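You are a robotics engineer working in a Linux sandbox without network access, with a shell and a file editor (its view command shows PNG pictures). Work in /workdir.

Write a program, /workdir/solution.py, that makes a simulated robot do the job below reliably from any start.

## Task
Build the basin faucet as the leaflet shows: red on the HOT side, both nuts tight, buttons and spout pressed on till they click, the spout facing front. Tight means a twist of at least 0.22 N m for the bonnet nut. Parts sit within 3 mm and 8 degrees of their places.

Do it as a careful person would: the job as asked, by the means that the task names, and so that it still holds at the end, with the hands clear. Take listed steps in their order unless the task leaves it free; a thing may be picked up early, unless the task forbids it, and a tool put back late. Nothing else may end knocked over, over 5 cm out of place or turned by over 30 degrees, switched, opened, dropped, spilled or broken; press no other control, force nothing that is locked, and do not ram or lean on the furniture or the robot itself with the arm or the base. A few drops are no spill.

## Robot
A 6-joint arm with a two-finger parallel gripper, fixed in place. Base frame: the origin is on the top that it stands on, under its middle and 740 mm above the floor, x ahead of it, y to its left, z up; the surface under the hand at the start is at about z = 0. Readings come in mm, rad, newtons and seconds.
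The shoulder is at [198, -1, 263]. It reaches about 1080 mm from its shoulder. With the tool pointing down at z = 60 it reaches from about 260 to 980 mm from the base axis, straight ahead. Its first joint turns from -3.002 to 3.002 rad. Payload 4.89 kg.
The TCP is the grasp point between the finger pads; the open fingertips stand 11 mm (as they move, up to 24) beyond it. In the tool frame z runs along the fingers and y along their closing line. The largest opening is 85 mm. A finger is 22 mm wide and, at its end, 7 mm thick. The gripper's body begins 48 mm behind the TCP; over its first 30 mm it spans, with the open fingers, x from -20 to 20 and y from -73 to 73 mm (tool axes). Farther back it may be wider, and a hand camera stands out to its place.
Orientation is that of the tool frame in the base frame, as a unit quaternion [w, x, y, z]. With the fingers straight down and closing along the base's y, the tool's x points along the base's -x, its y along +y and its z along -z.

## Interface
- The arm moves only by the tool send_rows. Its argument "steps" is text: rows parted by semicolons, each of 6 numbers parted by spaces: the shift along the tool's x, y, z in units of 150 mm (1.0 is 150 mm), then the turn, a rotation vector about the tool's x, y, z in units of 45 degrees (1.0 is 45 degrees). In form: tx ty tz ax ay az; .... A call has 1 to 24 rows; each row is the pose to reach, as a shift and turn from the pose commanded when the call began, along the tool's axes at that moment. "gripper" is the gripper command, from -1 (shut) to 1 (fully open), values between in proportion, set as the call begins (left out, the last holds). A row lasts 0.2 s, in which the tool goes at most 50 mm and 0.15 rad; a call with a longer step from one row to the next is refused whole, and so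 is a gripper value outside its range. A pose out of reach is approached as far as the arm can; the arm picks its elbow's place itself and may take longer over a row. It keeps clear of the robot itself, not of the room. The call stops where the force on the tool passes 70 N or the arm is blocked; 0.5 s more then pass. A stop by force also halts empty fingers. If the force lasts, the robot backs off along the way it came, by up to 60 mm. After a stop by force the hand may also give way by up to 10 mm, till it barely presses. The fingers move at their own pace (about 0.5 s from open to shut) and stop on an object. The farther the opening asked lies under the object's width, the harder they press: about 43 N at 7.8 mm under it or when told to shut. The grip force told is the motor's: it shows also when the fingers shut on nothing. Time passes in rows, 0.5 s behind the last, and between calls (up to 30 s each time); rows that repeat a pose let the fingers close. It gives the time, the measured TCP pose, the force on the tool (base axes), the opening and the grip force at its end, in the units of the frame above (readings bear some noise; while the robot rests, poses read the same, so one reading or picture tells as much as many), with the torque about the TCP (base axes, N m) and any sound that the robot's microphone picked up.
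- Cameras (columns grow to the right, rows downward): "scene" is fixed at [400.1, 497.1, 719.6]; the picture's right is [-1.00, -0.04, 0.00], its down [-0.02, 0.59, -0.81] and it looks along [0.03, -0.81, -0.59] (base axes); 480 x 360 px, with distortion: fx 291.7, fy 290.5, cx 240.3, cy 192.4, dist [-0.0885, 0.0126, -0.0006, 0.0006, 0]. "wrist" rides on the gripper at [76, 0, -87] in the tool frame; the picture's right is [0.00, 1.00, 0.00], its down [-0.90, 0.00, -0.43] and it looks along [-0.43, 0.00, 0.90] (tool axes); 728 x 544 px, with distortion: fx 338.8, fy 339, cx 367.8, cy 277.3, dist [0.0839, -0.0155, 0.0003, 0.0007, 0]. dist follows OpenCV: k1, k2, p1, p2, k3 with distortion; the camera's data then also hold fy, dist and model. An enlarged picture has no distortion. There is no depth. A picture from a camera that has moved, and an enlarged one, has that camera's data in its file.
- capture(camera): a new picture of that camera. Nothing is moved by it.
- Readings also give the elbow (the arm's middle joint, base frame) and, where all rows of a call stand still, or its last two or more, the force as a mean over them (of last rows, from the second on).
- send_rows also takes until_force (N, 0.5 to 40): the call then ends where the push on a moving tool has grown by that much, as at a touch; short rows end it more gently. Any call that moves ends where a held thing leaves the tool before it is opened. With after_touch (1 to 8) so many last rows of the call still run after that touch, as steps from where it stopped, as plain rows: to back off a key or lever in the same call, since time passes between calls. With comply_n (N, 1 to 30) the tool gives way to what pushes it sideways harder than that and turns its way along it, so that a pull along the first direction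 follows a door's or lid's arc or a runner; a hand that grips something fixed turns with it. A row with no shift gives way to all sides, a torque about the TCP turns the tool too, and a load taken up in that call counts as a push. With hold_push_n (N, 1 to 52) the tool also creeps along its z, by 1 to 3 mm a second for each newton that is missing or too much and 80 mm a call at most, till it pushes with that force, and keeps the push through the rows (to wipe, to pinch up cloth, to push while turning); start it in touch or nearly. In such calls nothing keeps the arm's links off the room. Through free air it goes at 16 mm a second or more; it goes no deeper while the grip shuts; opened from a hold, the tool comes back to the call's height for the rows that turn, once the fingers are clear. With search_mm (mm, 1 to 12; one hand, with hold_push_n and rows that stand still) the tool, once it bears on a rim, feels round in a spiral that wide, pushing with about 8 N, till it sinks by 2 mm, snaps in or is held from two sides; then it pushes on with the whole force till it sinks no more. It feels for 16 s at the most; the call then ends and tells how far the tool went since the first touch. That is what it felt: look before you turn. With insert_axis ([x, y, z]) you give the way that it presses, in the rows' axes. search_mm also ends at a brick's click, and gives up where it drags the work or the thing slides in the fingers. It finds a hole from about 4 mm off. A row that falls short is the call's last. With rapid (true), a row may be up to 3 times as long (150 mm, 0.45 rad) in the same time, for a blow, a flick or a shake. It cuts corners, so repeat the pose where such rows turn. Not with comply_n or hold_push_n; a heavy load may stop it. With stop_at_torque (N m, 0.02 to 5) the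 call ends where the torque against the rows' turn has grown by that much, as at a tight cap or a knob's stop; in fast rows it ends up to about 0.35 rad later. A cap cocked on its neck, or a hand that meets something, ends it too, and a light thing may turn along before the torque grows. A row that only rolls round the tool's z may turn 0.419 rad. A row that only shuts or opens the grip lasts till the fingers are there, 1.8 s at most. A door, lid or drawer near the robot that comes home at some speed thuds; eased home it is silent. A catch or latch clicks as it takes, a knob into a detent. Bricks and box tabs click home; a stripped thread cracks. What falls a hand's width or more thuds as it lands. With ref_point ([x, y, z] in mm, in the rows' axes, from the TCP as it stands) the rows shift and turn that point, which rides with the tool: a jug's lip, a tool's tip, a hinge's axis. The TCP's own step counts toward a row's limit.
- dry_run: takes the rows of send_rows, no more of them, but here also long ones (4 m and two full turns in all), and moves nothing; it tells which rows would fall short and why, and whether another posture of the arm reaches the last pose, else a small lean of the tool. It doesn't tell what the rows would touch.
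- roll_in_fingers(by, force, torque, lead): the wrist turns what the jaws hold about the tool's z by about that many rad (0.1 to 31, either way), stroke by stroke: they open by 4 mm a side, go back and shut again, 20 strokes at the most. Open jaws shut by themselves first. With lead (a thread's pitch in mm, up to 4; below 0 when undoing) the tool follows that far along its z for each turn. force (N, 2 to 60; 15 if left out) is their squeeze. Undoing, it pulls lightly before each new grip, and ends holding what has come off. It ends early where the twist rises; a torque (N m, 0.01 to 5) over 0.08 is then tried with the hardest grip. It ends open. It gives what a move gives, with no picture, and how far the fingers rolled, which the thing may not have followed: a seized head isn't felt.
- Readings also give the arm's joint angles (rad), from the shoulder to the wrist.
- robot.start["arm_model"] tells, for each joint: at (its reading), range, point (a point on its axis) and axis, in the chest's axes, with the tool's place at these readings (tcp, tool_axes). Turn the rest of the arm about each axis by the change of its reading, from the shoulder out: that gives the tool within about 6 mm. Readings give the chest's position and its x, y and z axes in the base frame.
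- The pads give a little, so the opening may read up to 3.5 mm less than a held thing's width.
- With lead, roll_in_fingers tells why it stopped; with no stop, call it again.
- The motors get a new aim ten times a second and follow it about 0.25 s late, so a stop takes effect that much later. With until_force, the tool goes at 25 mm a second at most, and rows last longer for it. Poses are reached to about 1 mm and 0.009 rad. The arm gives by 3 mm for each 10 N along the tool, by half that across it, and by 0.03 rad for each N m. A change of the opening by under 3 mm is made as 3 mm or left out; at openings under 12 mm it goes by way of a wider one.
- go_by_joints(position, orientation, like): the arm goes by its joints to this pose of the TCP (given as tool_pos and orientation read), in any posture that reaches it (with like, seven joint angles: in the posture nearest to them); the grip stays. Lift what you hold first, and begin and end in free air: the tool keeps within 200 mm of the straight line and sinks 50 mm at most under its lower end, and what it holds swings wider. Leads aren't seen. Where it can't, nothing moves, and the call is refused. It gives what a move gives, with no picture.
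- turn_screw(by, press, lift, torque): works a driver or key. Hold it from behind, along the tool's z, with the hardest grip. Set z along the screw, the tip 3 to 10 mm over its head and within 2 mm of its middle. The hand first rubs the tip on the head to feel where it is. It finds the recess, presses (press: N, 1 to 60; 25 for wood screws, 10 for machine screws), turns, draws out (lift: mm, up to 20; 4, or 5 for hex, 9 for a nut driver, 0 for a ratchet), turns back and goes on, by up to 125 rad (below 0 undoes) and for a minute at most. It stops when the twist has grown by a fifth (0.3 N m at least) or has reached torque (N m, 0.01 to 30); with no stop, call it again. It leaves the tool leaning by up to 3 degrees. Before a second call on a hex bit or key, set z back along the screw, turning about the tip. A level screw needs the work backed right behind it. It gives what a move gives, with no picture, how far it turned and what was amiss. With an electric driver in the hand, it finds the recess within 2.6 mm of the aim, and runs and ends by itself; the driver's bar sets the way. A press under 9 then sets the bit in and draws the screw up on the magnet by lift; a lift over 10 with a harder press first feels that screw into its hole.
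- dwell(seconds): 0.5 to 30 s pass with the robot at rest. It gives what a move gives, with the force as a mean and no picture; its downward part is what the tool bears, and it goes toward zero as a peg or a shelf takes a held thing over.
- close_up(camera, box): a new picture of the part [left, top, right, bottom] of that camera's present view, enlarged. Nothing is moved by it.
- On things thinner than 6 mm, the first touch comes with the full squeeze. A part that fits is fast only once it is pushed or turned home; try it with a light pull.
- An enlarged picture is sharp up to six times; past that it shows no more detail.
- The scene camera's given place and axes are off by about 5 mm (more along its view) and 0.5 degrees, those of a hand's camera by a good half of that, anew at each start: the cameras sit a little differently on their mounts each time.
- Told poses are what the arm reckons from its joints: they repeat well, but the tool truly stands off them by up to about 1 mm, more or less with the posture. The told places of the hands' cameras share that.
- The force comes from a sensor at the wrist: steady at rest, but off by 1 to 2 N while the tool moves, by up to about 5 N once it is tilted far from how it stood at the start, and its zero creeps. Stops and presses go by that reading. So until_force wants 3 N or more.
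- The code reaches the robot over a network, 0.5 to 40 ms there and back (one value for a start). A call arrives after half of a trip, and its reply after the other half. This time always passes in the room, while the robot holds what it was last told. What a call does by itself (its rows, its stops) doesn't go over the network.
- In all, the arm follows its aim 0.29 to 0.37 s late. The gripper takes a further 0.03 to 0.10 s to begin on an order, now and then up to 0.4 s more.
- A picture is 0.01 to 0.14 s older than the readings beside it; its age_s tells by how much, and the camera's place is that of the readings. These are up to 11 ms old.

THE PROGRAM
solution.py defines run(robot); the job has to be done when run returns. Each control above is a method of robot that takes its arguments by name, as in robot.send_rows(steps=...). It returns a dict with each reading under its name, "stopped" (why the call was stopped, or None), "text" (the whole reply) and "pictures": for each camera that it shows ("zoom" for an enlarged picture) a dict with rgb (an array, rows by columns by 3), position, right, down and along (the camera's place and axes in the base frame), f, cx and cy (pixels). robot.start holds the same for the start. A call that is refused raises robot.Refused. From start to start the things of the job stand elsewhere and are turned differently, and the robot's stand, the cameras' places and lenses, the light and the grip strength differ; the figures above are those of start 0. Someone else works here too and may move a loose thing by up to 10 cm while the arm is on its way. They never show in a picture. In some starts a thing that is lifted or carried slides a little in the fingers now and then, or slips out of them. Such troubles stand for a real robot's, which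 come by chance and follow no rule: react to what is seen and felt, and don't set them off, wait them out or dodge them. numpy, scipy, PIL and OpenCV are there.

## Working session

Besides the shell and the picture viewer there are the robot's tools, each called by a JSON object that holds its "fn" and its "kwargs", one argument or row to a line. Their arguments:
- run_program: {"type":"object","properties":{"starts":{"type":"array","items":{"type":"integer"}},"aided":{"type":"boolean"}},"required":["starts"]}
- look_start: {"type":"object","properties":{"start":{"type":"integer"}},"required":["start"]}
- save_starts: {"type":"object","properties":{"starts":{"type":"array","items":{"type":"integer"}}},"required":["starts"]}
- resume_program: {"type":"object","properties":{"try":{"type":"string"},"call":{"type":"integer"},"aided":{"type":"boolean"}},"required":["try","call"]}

Start 0 reads:
time: 0.0
tool_pos: [190.3, -529.0, 352.8]
orientation: [0.0, 0.0, 1.0, 0.0]
wrist_force: [0.0, 0.0, 0.0]
moment: [0.0, 0.0, 0.0]
width: 85.3
gripper_force: 0.0
joint angles: [-1.578, 0.11, 0.0, 1.695, 1.805, 1.571, -1.578]
elbow: [67.1, -47.0, 684.9]
chest position: [-0.0, -0.0, 262.9]
chest axes: [[1.0, 0.0, 0.0], [0.0, 1.0, 0.0], [0.0, 0.0, 1.0]]
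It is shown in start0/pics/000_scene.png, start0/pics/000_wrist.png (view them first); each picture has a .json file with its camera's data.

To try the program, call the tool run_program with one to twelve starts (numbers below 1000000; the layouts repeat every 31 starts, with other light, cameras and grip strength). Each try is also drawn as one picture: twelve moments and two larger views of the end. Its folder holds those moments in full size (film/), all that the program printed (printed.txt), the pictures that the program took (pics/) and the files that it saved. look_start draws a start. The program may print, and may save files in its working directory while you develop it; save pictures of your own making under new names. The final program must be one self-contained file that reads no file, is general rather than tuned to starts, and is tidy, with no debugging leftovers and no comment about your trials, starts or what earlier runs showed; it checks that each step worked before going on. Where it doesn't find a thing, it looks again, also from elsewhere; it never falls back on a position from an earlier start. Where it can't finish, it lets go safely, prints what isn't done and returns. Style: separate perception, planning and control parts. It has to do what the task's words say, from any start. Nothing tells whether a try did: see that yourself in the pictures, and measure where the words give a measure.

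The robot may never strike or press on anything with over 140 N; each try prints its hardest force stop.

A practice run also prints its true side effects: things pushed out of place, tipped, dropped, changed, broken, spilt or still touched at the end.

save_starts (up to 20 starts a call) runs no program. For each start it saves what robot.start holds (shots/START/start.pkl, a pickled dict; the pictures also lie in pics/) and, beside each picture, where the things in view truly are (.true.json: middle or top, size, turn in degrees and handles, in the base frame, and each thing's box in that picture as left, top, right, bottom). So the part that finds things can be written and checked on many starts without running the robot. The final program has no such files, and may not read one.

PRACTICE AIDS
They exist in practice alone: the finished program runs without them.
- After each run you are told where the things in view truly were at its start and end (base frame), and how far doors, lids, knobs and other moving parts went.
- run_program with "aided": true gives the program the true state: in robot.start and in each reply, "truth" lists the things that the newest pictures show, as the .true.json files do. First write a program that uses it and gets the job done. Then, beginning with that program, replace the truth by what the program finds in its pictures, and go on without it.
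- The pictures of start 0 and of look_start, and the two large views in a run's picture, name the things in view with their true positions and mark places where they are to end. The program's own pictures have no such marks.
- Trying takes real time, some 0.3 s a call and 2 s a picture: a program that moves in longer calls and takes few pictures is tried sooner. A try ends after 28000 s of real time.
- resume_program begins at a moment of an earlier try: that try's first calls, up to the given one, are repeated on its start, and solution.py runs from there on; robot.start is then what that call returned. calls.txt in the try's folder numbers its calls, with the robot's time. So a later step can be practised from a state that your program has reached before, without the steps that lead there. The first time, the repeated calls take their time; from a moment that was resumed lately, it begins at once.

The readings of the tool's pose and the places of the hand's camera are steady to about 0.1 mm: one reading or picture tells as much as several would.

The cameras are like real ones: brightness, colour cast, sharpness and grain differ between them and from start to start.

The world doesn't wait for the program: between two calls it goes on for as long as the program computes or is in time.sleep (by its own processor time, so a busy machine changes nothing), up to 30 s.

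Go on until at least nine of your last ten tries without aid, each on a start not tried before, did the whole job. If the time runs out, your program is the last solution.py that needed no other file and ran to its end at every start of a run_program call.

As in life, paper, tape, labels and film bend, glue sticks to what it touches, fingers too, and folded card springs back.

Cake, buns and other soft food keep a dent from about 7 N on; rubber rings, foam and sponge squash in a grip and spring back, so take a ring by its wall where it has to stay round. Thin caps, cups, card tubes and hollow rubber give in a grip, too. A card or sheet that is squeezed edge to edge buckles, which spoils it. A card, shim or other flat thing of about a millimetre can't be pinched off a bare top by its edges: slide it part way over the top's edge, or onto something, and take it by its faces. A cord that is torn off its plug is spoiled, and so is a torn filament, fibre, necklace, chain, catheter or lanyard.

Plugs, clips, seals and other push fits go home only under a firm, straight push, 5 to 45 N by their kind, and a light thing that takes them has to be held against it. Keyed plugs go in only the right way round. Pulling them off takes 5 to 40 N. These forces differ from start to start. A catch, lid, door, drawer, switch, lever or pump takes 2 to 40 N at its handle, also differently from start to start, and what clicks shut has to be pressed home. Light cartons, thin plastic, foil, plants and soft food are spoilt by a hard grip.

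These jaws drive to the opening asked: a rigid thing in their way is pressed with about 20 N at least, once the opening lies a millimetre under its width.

```bash
cd /workdir; ls -laR . | head -50; for f in start0/pics/*.json; do echo $f; cat $f; echo; done; nproc; free -g; python3 -V
```

```text
.:
total 16
drwxr-xr-x  4 agent agent 4096 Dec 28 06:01 .
drwxr-xr-x 22 root  root  4096 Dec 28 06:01 ..
drwxr-xr-x  2 agent agent 4096 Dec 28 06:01 pics
drwxr-xr-x  3 agent agent 4096 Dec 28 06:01 start0

./pics:
total 8
drwxr-xr-x 2 agent agent 4096 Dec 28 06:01 .
drwxr-xr-x 4 agent agent 4096 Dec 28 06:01 ..

./start0:
total 12
drwxr-xr-x 3 agent agent 4096 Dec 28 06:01 .
drwxr-xr-x 4 agent agent 4096 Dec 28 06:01 ..
drwxr-xr-x 2 agent agent 4096 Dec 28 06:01 pics

./start0/pics:
total 752
drwxr-xr-x 2 agent agent   4096 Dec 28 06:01 .
drwxr-xr-x 3 agent agent   4096 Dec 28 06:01 ..
-rw-r--r-- 1 agent agent    274 Jan  1  1970 000_scene.json
-rw-r--r-- 1 agent agent 219413 Jan  1  1970 000_scene.png
-rw-r--r-- 1 agent agent    271 Jan  1  1970 000_wrist.json
-rw-r--r-- 1 agent agent 530621 Jan  1  1970 000_wrist.png
start0/pics/000_scene.json
{"position": [400.1, 497.1, 719.6], "right": [-0.9994, -0.0357, 0.0], "down": [-0.0211, 0.5907, -0.8066], "along": [0.0288, -0.8061, -0.591], "f": 291.7, "cx": 240.3, "cy": 192.4, "fy": 290.5, "dist": [-0.0885, 0.0126, -0.0006, 0.0006, 0], "model": "radial", "age_s": 0.108}
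start0/pics/000_wrist.json
{"position": [113.7, -529.0, 439.7], "right": [0.0007, 1.0, -0.0003], "down": [0.9018, -0.0005, 0.432], "along": [0.432, -0.0006, -0.9018], "f": 338.8, "cx": 367.8, "cy": 277.3, "fy": 339.0, "dist": [0.0839, -0.0155, 0.0003, 0.0007, 0], "model": "radial", "age_s": 0.114}
2
               total        used        free      shared  buff/cache   available
Mem:               3           0           3           0           0           3
Swap:              0           0           0
Python 3.13.15
```

View /workdir/start0/pics/000_scene.png

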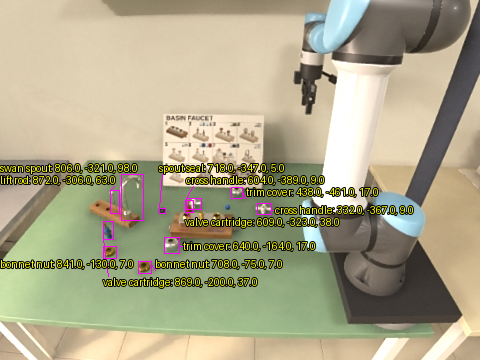

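View /workdir/start0/pics/000_wrist.png

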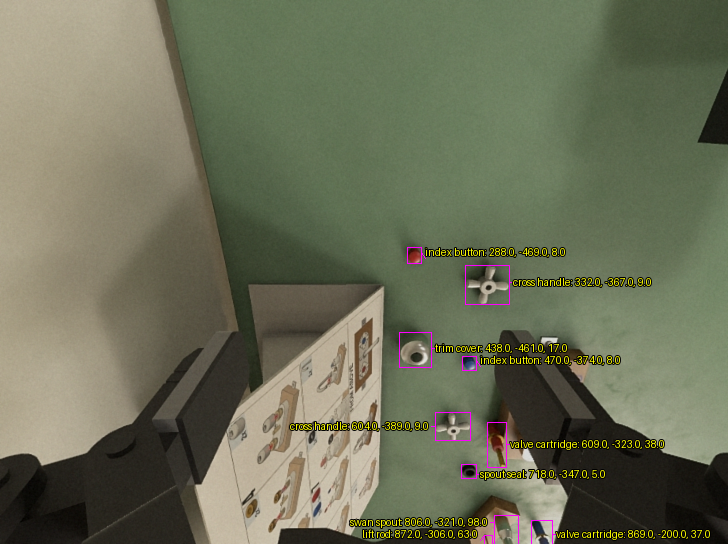

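{"fn": "save_starts", "kwargs": {
  "starts": [0,1,2,3,4,5,6,7,8,9,10,11,12,13,14,15,16,17,18,19]
}}

```text
shots/0: start.pkl, pics/000_scene.true.json, pics/000_wrist.true.json
shots/1: start.pkl, pics/000_scene.true.json, pics/000_wrist.true.json
shots/2: start.pkl, pics/000_scene.true.json, pics/000_wrist.true.json
shots/3: start.pkl, pics/000_scene.true.json, pics/000_wrist.true.json
shots/4: start.pkl, pics/000_scene.true.json, pics/000_wrist.true.json
shots/5: start.pkl, pics/000_scene.true.json, pics/000_wrist.true.json
shots/6: start.pkl, pics/000_scene.true.json, pics/000_wrist.true.json
shots/7: start.pkl, pics/000_scene.true.json, pics/000_wrist.true.json
shots/8: start.pkl, pics/000_scene.true.json, pics/000_wrist.true.json
shots/9: start.pkl, pics/000_scene.true.json, pics/000_wrist.true.json
shots/10: start.pkl, pics/000_scene.true.json, pics/000_wrist.true.json
shots/11: start.pkl, pics/000_scene.true.json, pics/000_wrist.true.json
shots/12: start.pkl, pics/000_scene.true.json, pics/000_wrist.true.json
shots/13: start.pkl, pics/000_scene.true.json, pics/000_wrist.true.json
shots/14: start.pkl, pics/000_scene.true.json, pics/000_wrist.true.json
shots/15: start.pkl, pics/000_scene.true.json, pics/000_wrist.true.json
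shots/16: start.pkl, pics/000_scene.true.json, pics/000_wrist.true.json
shots/17: start.pkl, pics/000_scene.true.json, pics/000_wrist.true.json
shots/18: start.pkl, pics/000_scene.true.json, pics/000_wrist.true.json
shots/19: start.pkl, pics/000_scene.true.json, pics/000_wrist.true.json
```

```bash
cd /workdir; ls -R shots | head -30; cat shots/0/pics/*.true.json; pip list 2>/dev/null
```

```text
shots:
0
1
10
11
12
13
14
15
16
17
18
19
2
3
4
5
6
7
8
9

shots/0:
pics
start.pkl

shots/0/pics:
000_scene.json
000_scene.png
000_scene.true.json
{"time_s": 0.0, "things": [{"name": "valve cartridge", "centre": [609.0, -323.0, 38.0], "size": [25.0, 25.0, 74.0], "yaw": 36.0, "tilt": 7, "foot_top_z": [-1.0, 76.0], "box": [185, 200, 193, 212]}, {"name": "trim cover", "centre": [640.0, -164.0, 17.0], "size": [45.0, 45.0, 34.0], "yaw": 74.0, "tilt": 0, "foot_top_z": [0.0, 34.0], "box": [164, 237, 179, 253]}, {"name": "cross handle", "centre": [332.0, -367.0, 9.0], "size": [57.0, 57.0, 18.0], "yaw": -95.0, "tilt": 0, "foot_top_z": [0.0, 18.0], "box": [257, 203, 271, 214]}, {"name": "valve cartridge", "centre": [869.0, -200.0, 37.0], "size": [25.0, 25.0, 74.0], "yaw": -72.0, "tilt": 0, "foot_top_z": [0.0, 74.0], "box": [103, 221, 113, 239]}, {"name": "trim cover", "centre": [438.0, -461.0, 17.0], "size": [45.0, 45.0, 34.0], "yaw": 66.0, "tilt": 0, "foot_top_z": [0.0, 34.0], "box": [231, 187, 242, 198]}, {"name": "cross handle", "centre": [604.0, -389.0, 9.0], "size": [57.0, 57.0, 18.0], "yaw": 7.0, "tilt": 0, "foot_top_z": [0.0, 18.0], "box": [186, 198, 201, 209]}, {"name": "spout seal", "centre": [718.0, -347.0, 5.0], "size": [25.0, 25.0, 9.0], "yaw": -136.0, "tilt": 0, "foot_top_z": [0.0, 9.0], "box": [159, 208, 165, 213]}, {"name": "lift rod", "centre": [872.0, -306.0, 63.0], "size":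 [13.0, 13.0, 118.0], "yaw": 155.0, "tilt": 2, "foot_top_z": [4.0, 122.0], "box": [110, 190, 119, 213]}, {"name": "bonnet nut", "centre": [708.0, -75.0, 7.0], "size": [36.0, 36.0, 14.0], "yaw": 42.0, "tilt": 0, "foot_top_z": [0.0, 14.0], "box": [138, 261, 151, 273]}, {"name": "index button", "centre": [288.0, -469.0, 8.0], "size": [18.0, 18.0, 15.0], "yaw": 112.0, "tilt": 0, "foot_top_z": [0.0, 15.0]}, {"name": "bonnet nut", "centre": [841.0, -130.0, 7.0], "size": [36.0, 36.0, 14.0], "yaw": -161.0, "tilt": 0, "foot_top_z": [0.0, 14.0], "box": [103, 246, 116, 258]}, {"name": "index button", "centre": [470.0, -374.0, 8.0], "size": [18.0, 18.0, 15.0], "yaw": 136.0, "tilt": 0, "foot_top_z": [0.0, 15.0]}, {"name": "swan spout", "centre": [806.0, -321.0, 98.0], "size": [25.0, 102.0, 154.0], "yaw": -25.0, "tilt": 3, "foot_top_z": [18.0, 178.0], "box": [121, 174, 143, 220]}]}{"time_s": 0.0, "things": [{"name": "valve cartridge", "centre": [609.0, -323.0, 38.0], "size": [25.0, 25.0, 74.0], "yaw": 36.0, "tilt": 7, "foot_top_z": [-1.0, 76.0], "box": [487, 422, 506, 467]}, {"name": "trim cover", "centre": [640.0, -164.0, 17.0], "size": [45.0, 45.0, 34.0], "yaw": 74.0, "tilt": 0, "foot_top_z": [0.0, 34.0]}, {"name": "cross handle", "centre": [332.0, -367.0, 9.0], "size": [57.0, 57.0, 18.0], "yaw": -95.0, "tilt": 0, "foot_top_z": [0.0, 18.0], "box": [465, 265, 509, 304]}, {"name": "valve cartridge", "centre": [869.0, -200.0, 37.0], "size": [25.0, 25.0, 74.0], "yaw": -72.0, "tilt": 0, "foot_top_z": [0.0, 74.0], "box": [531, 520, 552, 558]}, {"name": "trim cover", "centre": [438.0, -461.0, 17.0], "size": [45.0, 45.0, 34.0], "yaw": 66.0, "tilt": 0, "foot_top_z": [0.0, 34.0], "box": [399, 332, 431, 367]}, {"name": "cross handle", "centre": [604.0, -389.0, 9.0], "size": [57.0, 57.0, 18.0],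 "yaw": 7.0, "tilt": 0, "foot_top_z": [0.0, 18.0], "box": [435, 412, 470, 440]}, {"name": "spout seal", "centre": [718.0, -347.0, 5.0], "size": [25.0, 25.0, 9.0], "yaw": -136.0, "tilt": 0, "foot_top_z": [0.0, 9.0], "box": [461, 464, 476, 478]}, {"name": "lift rod", "centre": [872.0, -306.0, 63.0], "size": [13.0, 13.0, 118.0], "yaw": 155.0, "tilt": 2, "foot_top_z": [4.0, 122.0], "box": [484, 535, 492, 556]}, {"name": "bonnet nut", "centre": [708.0, -75.0, 7.0], "size": [36.0, 36.0, 14.0], "yaw": 42.0, "tilt": 0, "foot_top_z": [0.0, 14.0]}, {"name": "index button", "centre": [288.0, -469.0, 8.0], "size": [18.0, 18.0, 15.0], "yaw": 112.0, "tilt": 0, "foot_top_z": [0.0, 15.0], "box": [407, 247, 421, 263]}, {"name": "bonnet nut", "centre": [841.0, -130.0, 7.0], "size": [36.0, 36.0, 14.0], "yaw": -161.0, "tilt": 0, "foot_top_z": [0.0, 14.0]}, {"name": "index button", "centre": [470.0, -374.0, 8.0], "size": [18.0, 18.0, 15.0], "yaw": 136.0, "tilt": 0, "foot_top_z": [0.0, 15.0], "box": [462, 356, 476, 370]}, {"name": "swan spout", "centre": [806.0, -321.0, 98.0], "size": [25.0, 102.0, 154.0], "yaw": -25.0, "tilt": 3, "foot_top_z": [18.0, 178.0], "box": [494, 515, 518, 559]}]}
```

{"fn": "save_starts", "kwargs": {
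  "starts": [20,21,22,23,24,25,26,27,28,29,30]
}}

```text
shots/20: start.pkl, pics/000_scene.true.json, pics/000_wrist.true.json
shots/21: start.pkl, pics/000_scene.true.json, pics/000_wrist.true.json
shots/22: start.pkl, pics/000_scene.true.json, pics/000_wrist.true.json
shots/23: start.pkl, pics/000_scene.true.json, pics/000_wrist.true.json
shots/24: start.pkl, pics/000_scene.true.json, pics/000_wrist.true.json
shots/25: start.pkl, pics/000_scene.true.json, pics/000_wrist.true.json
shots/26: start.pkl, pics/000_scene.true.json, pics/000_wrist.true.json
shots/27: start.pkl, pics/000_scene.true.json, pics/000_wrist.true.json
shots/28: start.pkl, pics/000_scene.true.json, pics/000_wrist.true.json
shots/29: start.pkl, pics/000_scene.true.json, pics/000_wrist.true.json
shots/30: start.pkl, pics/000_scene.true.json, pics/000_wrist.true.json
```

```bash
cd /workdir; python3 -c "
import pickle,numpy as np
s=pickle.load(open('shots/0/start.pkl','rb'))
for k,v in s.items():
    if k=='pictures':
        for c,p in v.items(): print(c,{a:(b.shape if a=='rgb' else b) for a,b in p.items()})
    else: print(k,v)
import cv2,scipy;print(cv2.__version__,scipy.__version__,np.__version__)
"; which gcc g++ cc; python3 -c "import torch" ; python3 -c "import sklearn"; python3 -c "import matplotlib"; python3 -c "import numba"
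```

```text
stopped None
text time: 0.0
tool_pos: [190.3, -529.0, 352.8]
orientation: [0.0, 0.0, 1.0, 0.0]
wrist_force: [0.0, 0.0, 0.0]
moment: [0.0, 0.0, 0.0]
width: 85.3
gripper_force: 0.0
joint angles: [-1.578, 0.11, 0.0, 1.695, 1.805, 1.571, -1.578]
elbow: [67.1, -47.0, 684.9]
chest position: [-0.0, -0.0, 262.9]
chest axes: [[1.0, 0.0, 0.0], [0.0, 1.0, 0.0], [0.0, 0.0, 1.0]]
time 0.0
tool_pos [190.3, -529.0, 352.8]
orientation [0.0, 0.0, 1.0, 0.0]
wrist_force [0.0, 0.0, 0.0]
moment [0.0, 0.0, 0.0]
width 85.3
gripper_force 0.0
joint angles [-1.578, 0.11, 0.0, 1.695, 1.805, 1.571, -1.578]
elbow [67.1, -47.0, 684.9]
chest position [-0.0, -0.0, 262.9]
chest axes [[1.0, 0.0, 0.0], [0.0, 1.0, 0.0], [0.0, 0.0, 1.0]]
scene {'position': array([400.1, 497.1, 719.6]), 'right': array([-0.9994, -0.0357,  0.    ]), 'down': array([-0.0211,  0.5907, -0.8066]), 'along': array([ 0.0288, -0.8061, -0.591 ]), 'f': 291.7, 'cx': 240.3, 'cy': 192.4, 'fy': 290.5, 'dist': array([-0.0885,  0.0126, -0.0006,  0.0006,  0.    ]), 'model': 'radial', 'age_s': 0.108, 'rgb': (360, 480, 3)}
wrist {'position': array([ 113.7, -529. ,  439.7]), 'right': array([ 7.e-04,  1.e+00, -3.e-04]), 'down': array([ 9.018e-01, -5.000e-04,  4.320e-01]), 'along': array([ 4.320e-01, -6.000e-04, -9.018e-01]), 'f': 338.8, 'cx': 367.8, 'cy': 277.3, 'fy': 339.0, 'dist': array([ 0.0839, -0.0155,  0.0003,  0.0007,  0.    ]), 'model': 'radial', 'age_s': 0.114, 'rgb': (544, 728, 3)}
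arm_model {'at': [-1.57795, 0.10961, 0.0, 1.69419, 1.80415, 1.57045, -1.57743], 'range': [[-2.96706, 2.96706], [-1.65806, 1.95477], [0.0, 0.0], [0.03491, 2.86234], [-1.15192, 4.76475], [-2.96706, 2.96706], [-3.05433, 3.05433]], 'point': [[60.0, 0.0, 0.0], [198.0, -1.0, 0.0], [198.0, -1.0, 0.0], [66.7, -46.5, 422.5], [64.0, -427.9, 331.9], [191.0, -428.8, 331.9], [190.3, -528.8, 232.0]], 'axis': [[0.0, 0.0, 1.0], [1.0, -0.0071, 0.0], [0.0, 0.0, 0.0], [1.0, -0.0071, 0.0], [-1.0, 0.0071, 0.0], [0.0071, 1.0, -0.0002], [0.0004, -0.0002, -1.0]], 'slides': [False, False, False, False, False, False, False], 'tcp': [190.3, -528.9, 89.9], 'tool_axes': [[-1.0, 0.0004, -0.0004], [0.0004, 1.0, -0.0002], [0.0004, -0.0002, -1.0]]}
4.12.0 1.16.1 2.3.5which: no gcc in (/usr/local/sbin:/usr/local/bin:/usr/sbin:/usr/bin:/sbin:/bin)
which: no g++ in (/usr/local/sbin:/usr/local/bin:/usr/sbin:/usr/bin:/sbin:/bin)
which: no cc in (/usr/local/sbin:/usr/local/bin:/usr/sbin:/usr/bin:/sbin:/bin)
Traceback (most recent call last):
  File "<string>", line 1, in <module>
    import torch
ModuleNotFoundError: No module named 'torch'
Traceback (most recent call last):
  File "<string>", line 1, in <module>
    import sklearn
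ModuleNotFoundError: No module named 'sklearn'
Traceback (most recent call last):
  File "<string>", line 1, in <module>
    import matplotlib
ModuleNotFoundError: No module named 'matplotlib'
Traceback (most recent call last):
  File "<string>", line 1, in <module>
    import numba
ModuleNotFoundError: No module named 'numba'
```

```bash
cd /workdir; mkdir -p dev v; python3 -c "
import pickle,numpy as np,json,cv2
for i in range(31):
    s=pickle.load(open(f'shots/{i}/start.pkl','rb'))
    t=json.load(open(f'shots/{i}/pics/000_scene.true.json'))['things']
    p=s['pictures']['scene']
    print(i,s['tool_pos'],s['orientation'],p['position'],p['along'],p['f'],len(t))
    for x in sorted(t,key=lambda x:x['name']): print('     ',x['name'],x['centre'],x['size'],x['yaw'],x['tilt'],x['foot_top_z']) if i<4 else None
ims=[pickle.load(open(f'shots/{i}/start.pkl','rb'))['pictures']['scene']['rgb'] for i in range(31)]
for k in range(2):
    rows=[np.hstack(ims[k*12+r*4:k*12+r*4+4]) for r in range(3)]
    cv2.imwrite(f'v/sc{k}.png',np.vstack(rows)[:,:,::-1])
"

```

```text
0 [190.3, -529.0, 352.8] [0.0, 0.0, 1.0, 0.0] [400.1 497.1 719.6] [ 0.0288 -0.8061 -0.591 ] 291.7 13
      bonnet nut [708.0, -75.0, 7.0] [36.0, 36.0, 14.0] 42.0 0 [0.0, 14.0]
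      bonnet nut [841.0, -130.0, 7.0] [36.0, 36.0, 14.0] -161.0 0 [0.0, 14.0]
      cross handle [332.0, -367.0, 9.0] [57.0, 57.0, 18.0] -95.0 0 [0.0, 18.0]
      cross handle [604.0, -389.0, 9.0] [57.0, 57.0, 18.0] 7.0 0 [0.0, 18.0]
      index button [288.0, -469.0, 8.0] [18.0, 18.0, 15.0] 112.0 0 [0.0, 15.0]
      index button [470.0, -374.0, 8.0] [18.0, 18.0, 15.0] 136.0 0 [0.0, 15.0]
      lift rod [872.0, -306.0, 63.0] [13.0, 13.0, 118.0] 155.0 2 [4.0, 122.0]
      spout seal [718.0, -347.0, 5.0] [25.0, 25.0, 9.0] -136.0 0 [0.0, 9.0]
      swan spout [806.0, -321.0, 98.0] [25.0, 102.0, 154.0] -25.0 3 [18.0, 178.0]
      trim cover [640.0, -164.0, 17.0] [45.0, 45.0, 34.0] 74.0 0 [0.0, 34.0]
      trim cover [438.0, -461.0, 17.0] [45.0, 45.0, 34.0] 66.0 0 [0.0, 34.0]
      valve cartridge [609.0, -323.0, 38.0] [25.0, 25.0, 74.0] 36.0 7 [-1.0, 76.0]
      valve cartridge [869.0, -200.0, 37.0] [25.0, 25.0, 74.0] -72.0 0 [0.0, 74.0]
1 [237.6, -598.9, 336.2] [0.0, 0.001, 1.0, 0.0] [400.6 496.8 559.8] [ 0.1453 -0.848  -0.5097] 253.3 14
      bonnet nut [636.0, -64.0, 7.0] [36.0, 36.0, 14.0] 99.0 0 [0.0, 14.0]
      bonnet nut [797.0, -106.0, 7.0] [36.0, 36.0, 14.0] -108.0 0 [0.0, 14.0]
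      cross handle [264.0, -181.0, 9.0] [57.0, 57.0, 18.0] -160.0 0 [0.0, 18.0]
      cross handle [510.0, -348.0, 9.0] [57.0, 57.0, 18.0] 17.0 0 [0.0, 18.0]
      index button [129.0, -346.0, 8.0] [18.0, 18.0, 15.0] 134.0 0 [0.0, 15.0]
      index button [234.0, -251.0, 8.0] [18.0, 18.0, 15.0] -43.0 0 [0.0, 15.0]
      leaflet [520.0, -548.0, 133.0] [420.0, 193.0, 265.0] 178.0 0 [0.0, 265.0]
      lift rod [652.0, -330.0, 63.0] [13.0, 13.0, 118.0] 174.0 2 [4.0, 122.0]
      spout seal [920.0, -327.0, 5.0] [25.0, 25.0, 9.0] 37.0 0 [0.0, 9.0]
      swan spout [594.0, -366.0, 98.0] [25.0, 102.0, 154.0] -6.0 3 [18.0, 178.0]
      trim cover [428.0, -368.0, 17.0] [45.0, 45.0, 34.0] 88.0 0 [0.0, 34.0]
      trim cover [423.0, -123.0, 17.0] [45.0, 45.0, 34.0] 161.0 0 [0.0, 34.0]
      valve cartridge [580.0, -123.0, 37.0] [25.0, 25.0, 74.0] 59.0 0 [0.0, 74.0]
      valve cartridge [822.0, -244.0, 37.0] [25.0, 25.0, 74.0] 150.0 0 [0.0, 74.0]
2 [458.0, -224.8, 343.9] [-0.001, 0.0, 1.0, -0.001] [ 400.8 -497.9  559. ] [ 0.2166  0.589  -0.7786] 226.5 14
      bonnet nut [692.0, -139.0, 7.0] [36.0, 36.0, 14.0] 178.0 0 [0.0, 14.0]
      bonnet nut [785.0, -265.0, 7.0] [36.0, 36.0, 14.0] -166.0 0 [0.0, 14.0]
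      cross handle [483.0, -117.0, 9.0] [57.0, 57.0, 18.0] 107.0 0 [0.0, 18.0]
      cross handle [203.0, -339.0, 9.0] [57.0, 57.0, 18.0] 174.0 0 [0.0, 18.0]
      index button [325.0, -324.0, 8.0] [18.0, 18.0, 15.0] 162.0 0 [0.0, 15.0]
      index button [262.0, -293.0, 8.0] [18.0, 18.0, 15.0] 175.0 0 [0.0, 15.0]
      leaflet [485.0, -592.0, 133.0] [420.0, 193.0, 265.0] -176.0 0 [0.0, 265.0]
      lift rod [814.0, -340.0, 63.0] [13.0, 13.0, 118.0] 180.0 2 [4.0, 122.0]
      spout seal [701.0, -391.0, 5.0] [25.0, 25.0, 9.0] -141.0 0 [0.0, 9.0]
      swan spout [760.0, -382.0, 98.0] [25.0, 102.0, 154.0] 0.0 3 [18.0, 178.0]
      trim cover [413.0, -365.0, 17.0] [45.0, 45.0, 34.0] -43.0 0 [0.0, 34.0]
      trim cover [581.0, -381.0, 17.0] [45.0, 45.0, 34.0] 95.0 0 [0.0, 34.0]
      valve cartridge [807.0, -462.0, 37.0] [25.0, 25.0, 74.0] 107.0 0 [0.0, 74.0]
      valve cartridge [889.0, -398.0, 37.0] [25.0, 25.0, 74.0] -178.0 0 [0.0, 74.0]
3 [469.9, 98.9, 357.7] [0.0, 0.0, 1.0, 0.0] [ 400.9 -498.8  558.5] [ 0.2611  0.3418 -0.9028] 204.6 13
      bonnet nut [708.0, -199.0, 7.0] [36.0, 36.0, 14.0] -150.0 0 [0.0, 14.0]
      bonnet nut [715.0, -107.0, 7.0] [36.0, 36.0, 14.0] 158.0 0 [0.0, 14.0]
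      cross handle [600.0, -398.0, 9.0] [57.0, 57.0, 18.0] -136.0 0 [0.0, 18.0]
      cross handle [293.0, -494.0, 9.0] [57.0, 57.0, 18.0] 128.0 0 [0.0, 18.0]
      index button [412.0, -352.0, 8.0] [18.0, 18.0, 15.0] -49.0 0 [0.0, 15.0]
      index button [460.0, -436.0, 8.0] [18.0, 18.0, 15.0] -42.0 0 [0.0, 15.0]
      lift rod [786.0, -302.0, 63.0] [13.0, 13.0, 118.0] -179.0 2 [4.0, 122.0]
      spout seal [880.0, -124.0, 5.0] [25.0, 25.0, 9.0] 122.0 0 [0.0, 9.0]
      swan spout [733.0, -345.0, 98.0] [25.0, 102.0, 154.0] 1.0 3 [18.0, 178.0]
      trim cover [530.0, -130.0, 17.0] [45.0, 45.0, 34.0] 30.0 0 [0.0, 34.0]
      trim cover [247.0, -182.0, 17.0] [45.0, 45.0, 34.0] 175.0 0 [0.0, 34.0]
      valve cartridge [595.0, -137.0, 37.0] [25.0, 25.0, 74.0] 138.0 0 [0.0, 74.0]
      valve cartridge [728.0, -453.0, 37.0] [25.0, 25.0, 74.0] 103.0 0 [0.0, 74.0]
4 [423.6, -287.3, 290.0] [0.0, 0.0, 1.0, 0.0] [ 399.9 -498.7  718.4] [-0.0339  0.37   -0.9284] 273.4 14
5 [142.1, -445.8, 382.7] [0.0, 0.0, 1.0, 0.0] [ 221.  -498.9  718.5] [ 0.2867  0.2989 -0.9102] 267.0 13
6 [571.0, -51.4, 293.4] [-0.001, 0.0, 1.0, 0.0] [220.3 497.  560. ] [ 0.0976 -0.8647 -0.4928] 274.6 12
7 [561.7, -169.3, 355.4] [0.0, 0.0, 1.0, 0.0] [401.6 648.  719.3] [ 0.4655 -0.5546 -0.6897] 231.5 15
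8 [497.5, -367.9, 385.9] [0.0, 0.0, 1.0, 0.0] [ 221.  -498.5  558.7] [ 0.2801  0.4279 -0.8593] 204.6 15
9 [504.1, -326.1, 296.6] [0.0, 0.0, 1.0, 0.0] [399.3 497.  560. ] [-0.1978 -0.8615 -0.4676] 258.8 15
10 [583.3, -62.6, 378.7] [0.0, -0.001, 1.0, -0.002] [399.4 646.9 560.3] [-0.1896 -0.8889 -0.4171] 244.7 11
11 [455.2, -395.2, 368.8] [0.0, 0.0, 1.0, 0.0] [401.4 646.8 560.9] [ 0.3786 -0.901  -0.2117] 270.5 13
12 [616.8, -145.4, 315.6] [0.0, 0.0, 1.0, 0.0] [ 221.9 -497.9  559.6] [ 0.5166  0.6123 -0.5985] 285.1 15
13 [481.5, -1.7, 337.6] [0.0, 0.0, 1.0, 0.0] [ 220.8 -498.1  558.8] [ 0.2178  0.5242 -0.8233] 204.6 13
14 [456.6, -212.2, 304.6] [-0.001, 0.0, 1.0, -0.001] [ 399.8 -498.4  718.5] [-0.0385  0.4567 -0.8888] 256.5 15
15 [461.3, 13.7, 386.6] [0.0, 0.0, 1.0, 0.0] [ 400.2 -497.4  559.3] [ 0.0637  0.7293 -0.6812] 210.3 13
16 [319.8, 474.5, 346.0] [0.0, 0.0, 1.0, 0.0] [ 51.9 501.4 559.1] [ 0.5376  0.3905 -0.7474] 213.6 14
17 [368.6, -344.8, 375.9] [0.0, 0.0, 1.0, 0.0] [401.3 647.2 720. ] [ 0.3676 -0.7989 -0.4761] 279.1 14
18 [599.1, 183.7, 342.8] [-0.001, -0.001, 1.0, 0.0] [ 221.9 -498.3  719.2] [ 0.5213  0.4857 -0.7017] 284.4 15
19 [103.1, -463.6, 288.5] [0.0, 0.0, 1.0, 0.0] [ 399.5 -500.4  718.2] [-0.1543 -0.0996 -0.983 ] 204.6 13
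20 [608.8, 3.7, 380.7] [0.001, 0.0, 1.0, 0.0] [220.9 497.4 719.6] [ 0.2362 -0.7495 -0.6184] 236.3 10
21 [534.1, -38.7, 377.0] [0.0, -0.001, 1.0, -0.001] [400.4 647.2 719.6] [ 0.0994 -0.7827 -0.6144] 251.4 11
22 [259.0, -454.3, 312.7] [0.0, -0.001, 1.0, 0.001] [400.4 647.3 719.4] [ 0.1131 -0.7566 -0.6441] 257.9 13
23 [504.1, -42.9, 377.3] [0.001, 0.0, 1.0, 0.0] [399.6 496.7 560.4] [-0.119  -0.9173 -0.38  ] 287.7 11
24 [596.1, 100.9, 365.7] [0.0, 0.0, 1.0, 0.0] [ 221.8 -498.5  559.1] [ 0.5076  0.4323 -0.7453] 204.6 13
25 [610.6, -54.0, 307.7] [0.001, 0.0, 1.0, 0.0] [400.2 647.1 719.7] [ 0.0768 -0.8055 -0.5876] 241.3 13
26 [493.2, -291.2, 346.5] [-0.001, 0.0, 1.0, 0.001] [399.9 497.7 719. ] [-0.0143 -0.6589 -0.7521] 255.3 13
27 [553.1, 242.0, 305.7] [0.0, 0.0, 1.0, 0.0] [ 401.7 -498.3  559.2] [ 0.4952  0.497  -0.7126] 255.6 15
28 [521.9, -332.4, 313.4] [0.0, 0.0, 1.0, 0.0] [400.  497.4 559.3] [ 5.000e-04 -7.144e-01 -6.998e-01] 239.9 13
29 [543.6, 114.0, 321.0] [0.0, 0.001, 1.0, 0.0] [ 221.8 -498.9  558.9] [ 0.5251  0.316  -0.7902] 204.6 12
30 [597.7, 217.0, 288.6] [-0.001, 0.0, 1.0, 0.0] [  52.4 -499.5  559.1] [ 0.6716  0.1218 -0.7308] 250.8 13
```

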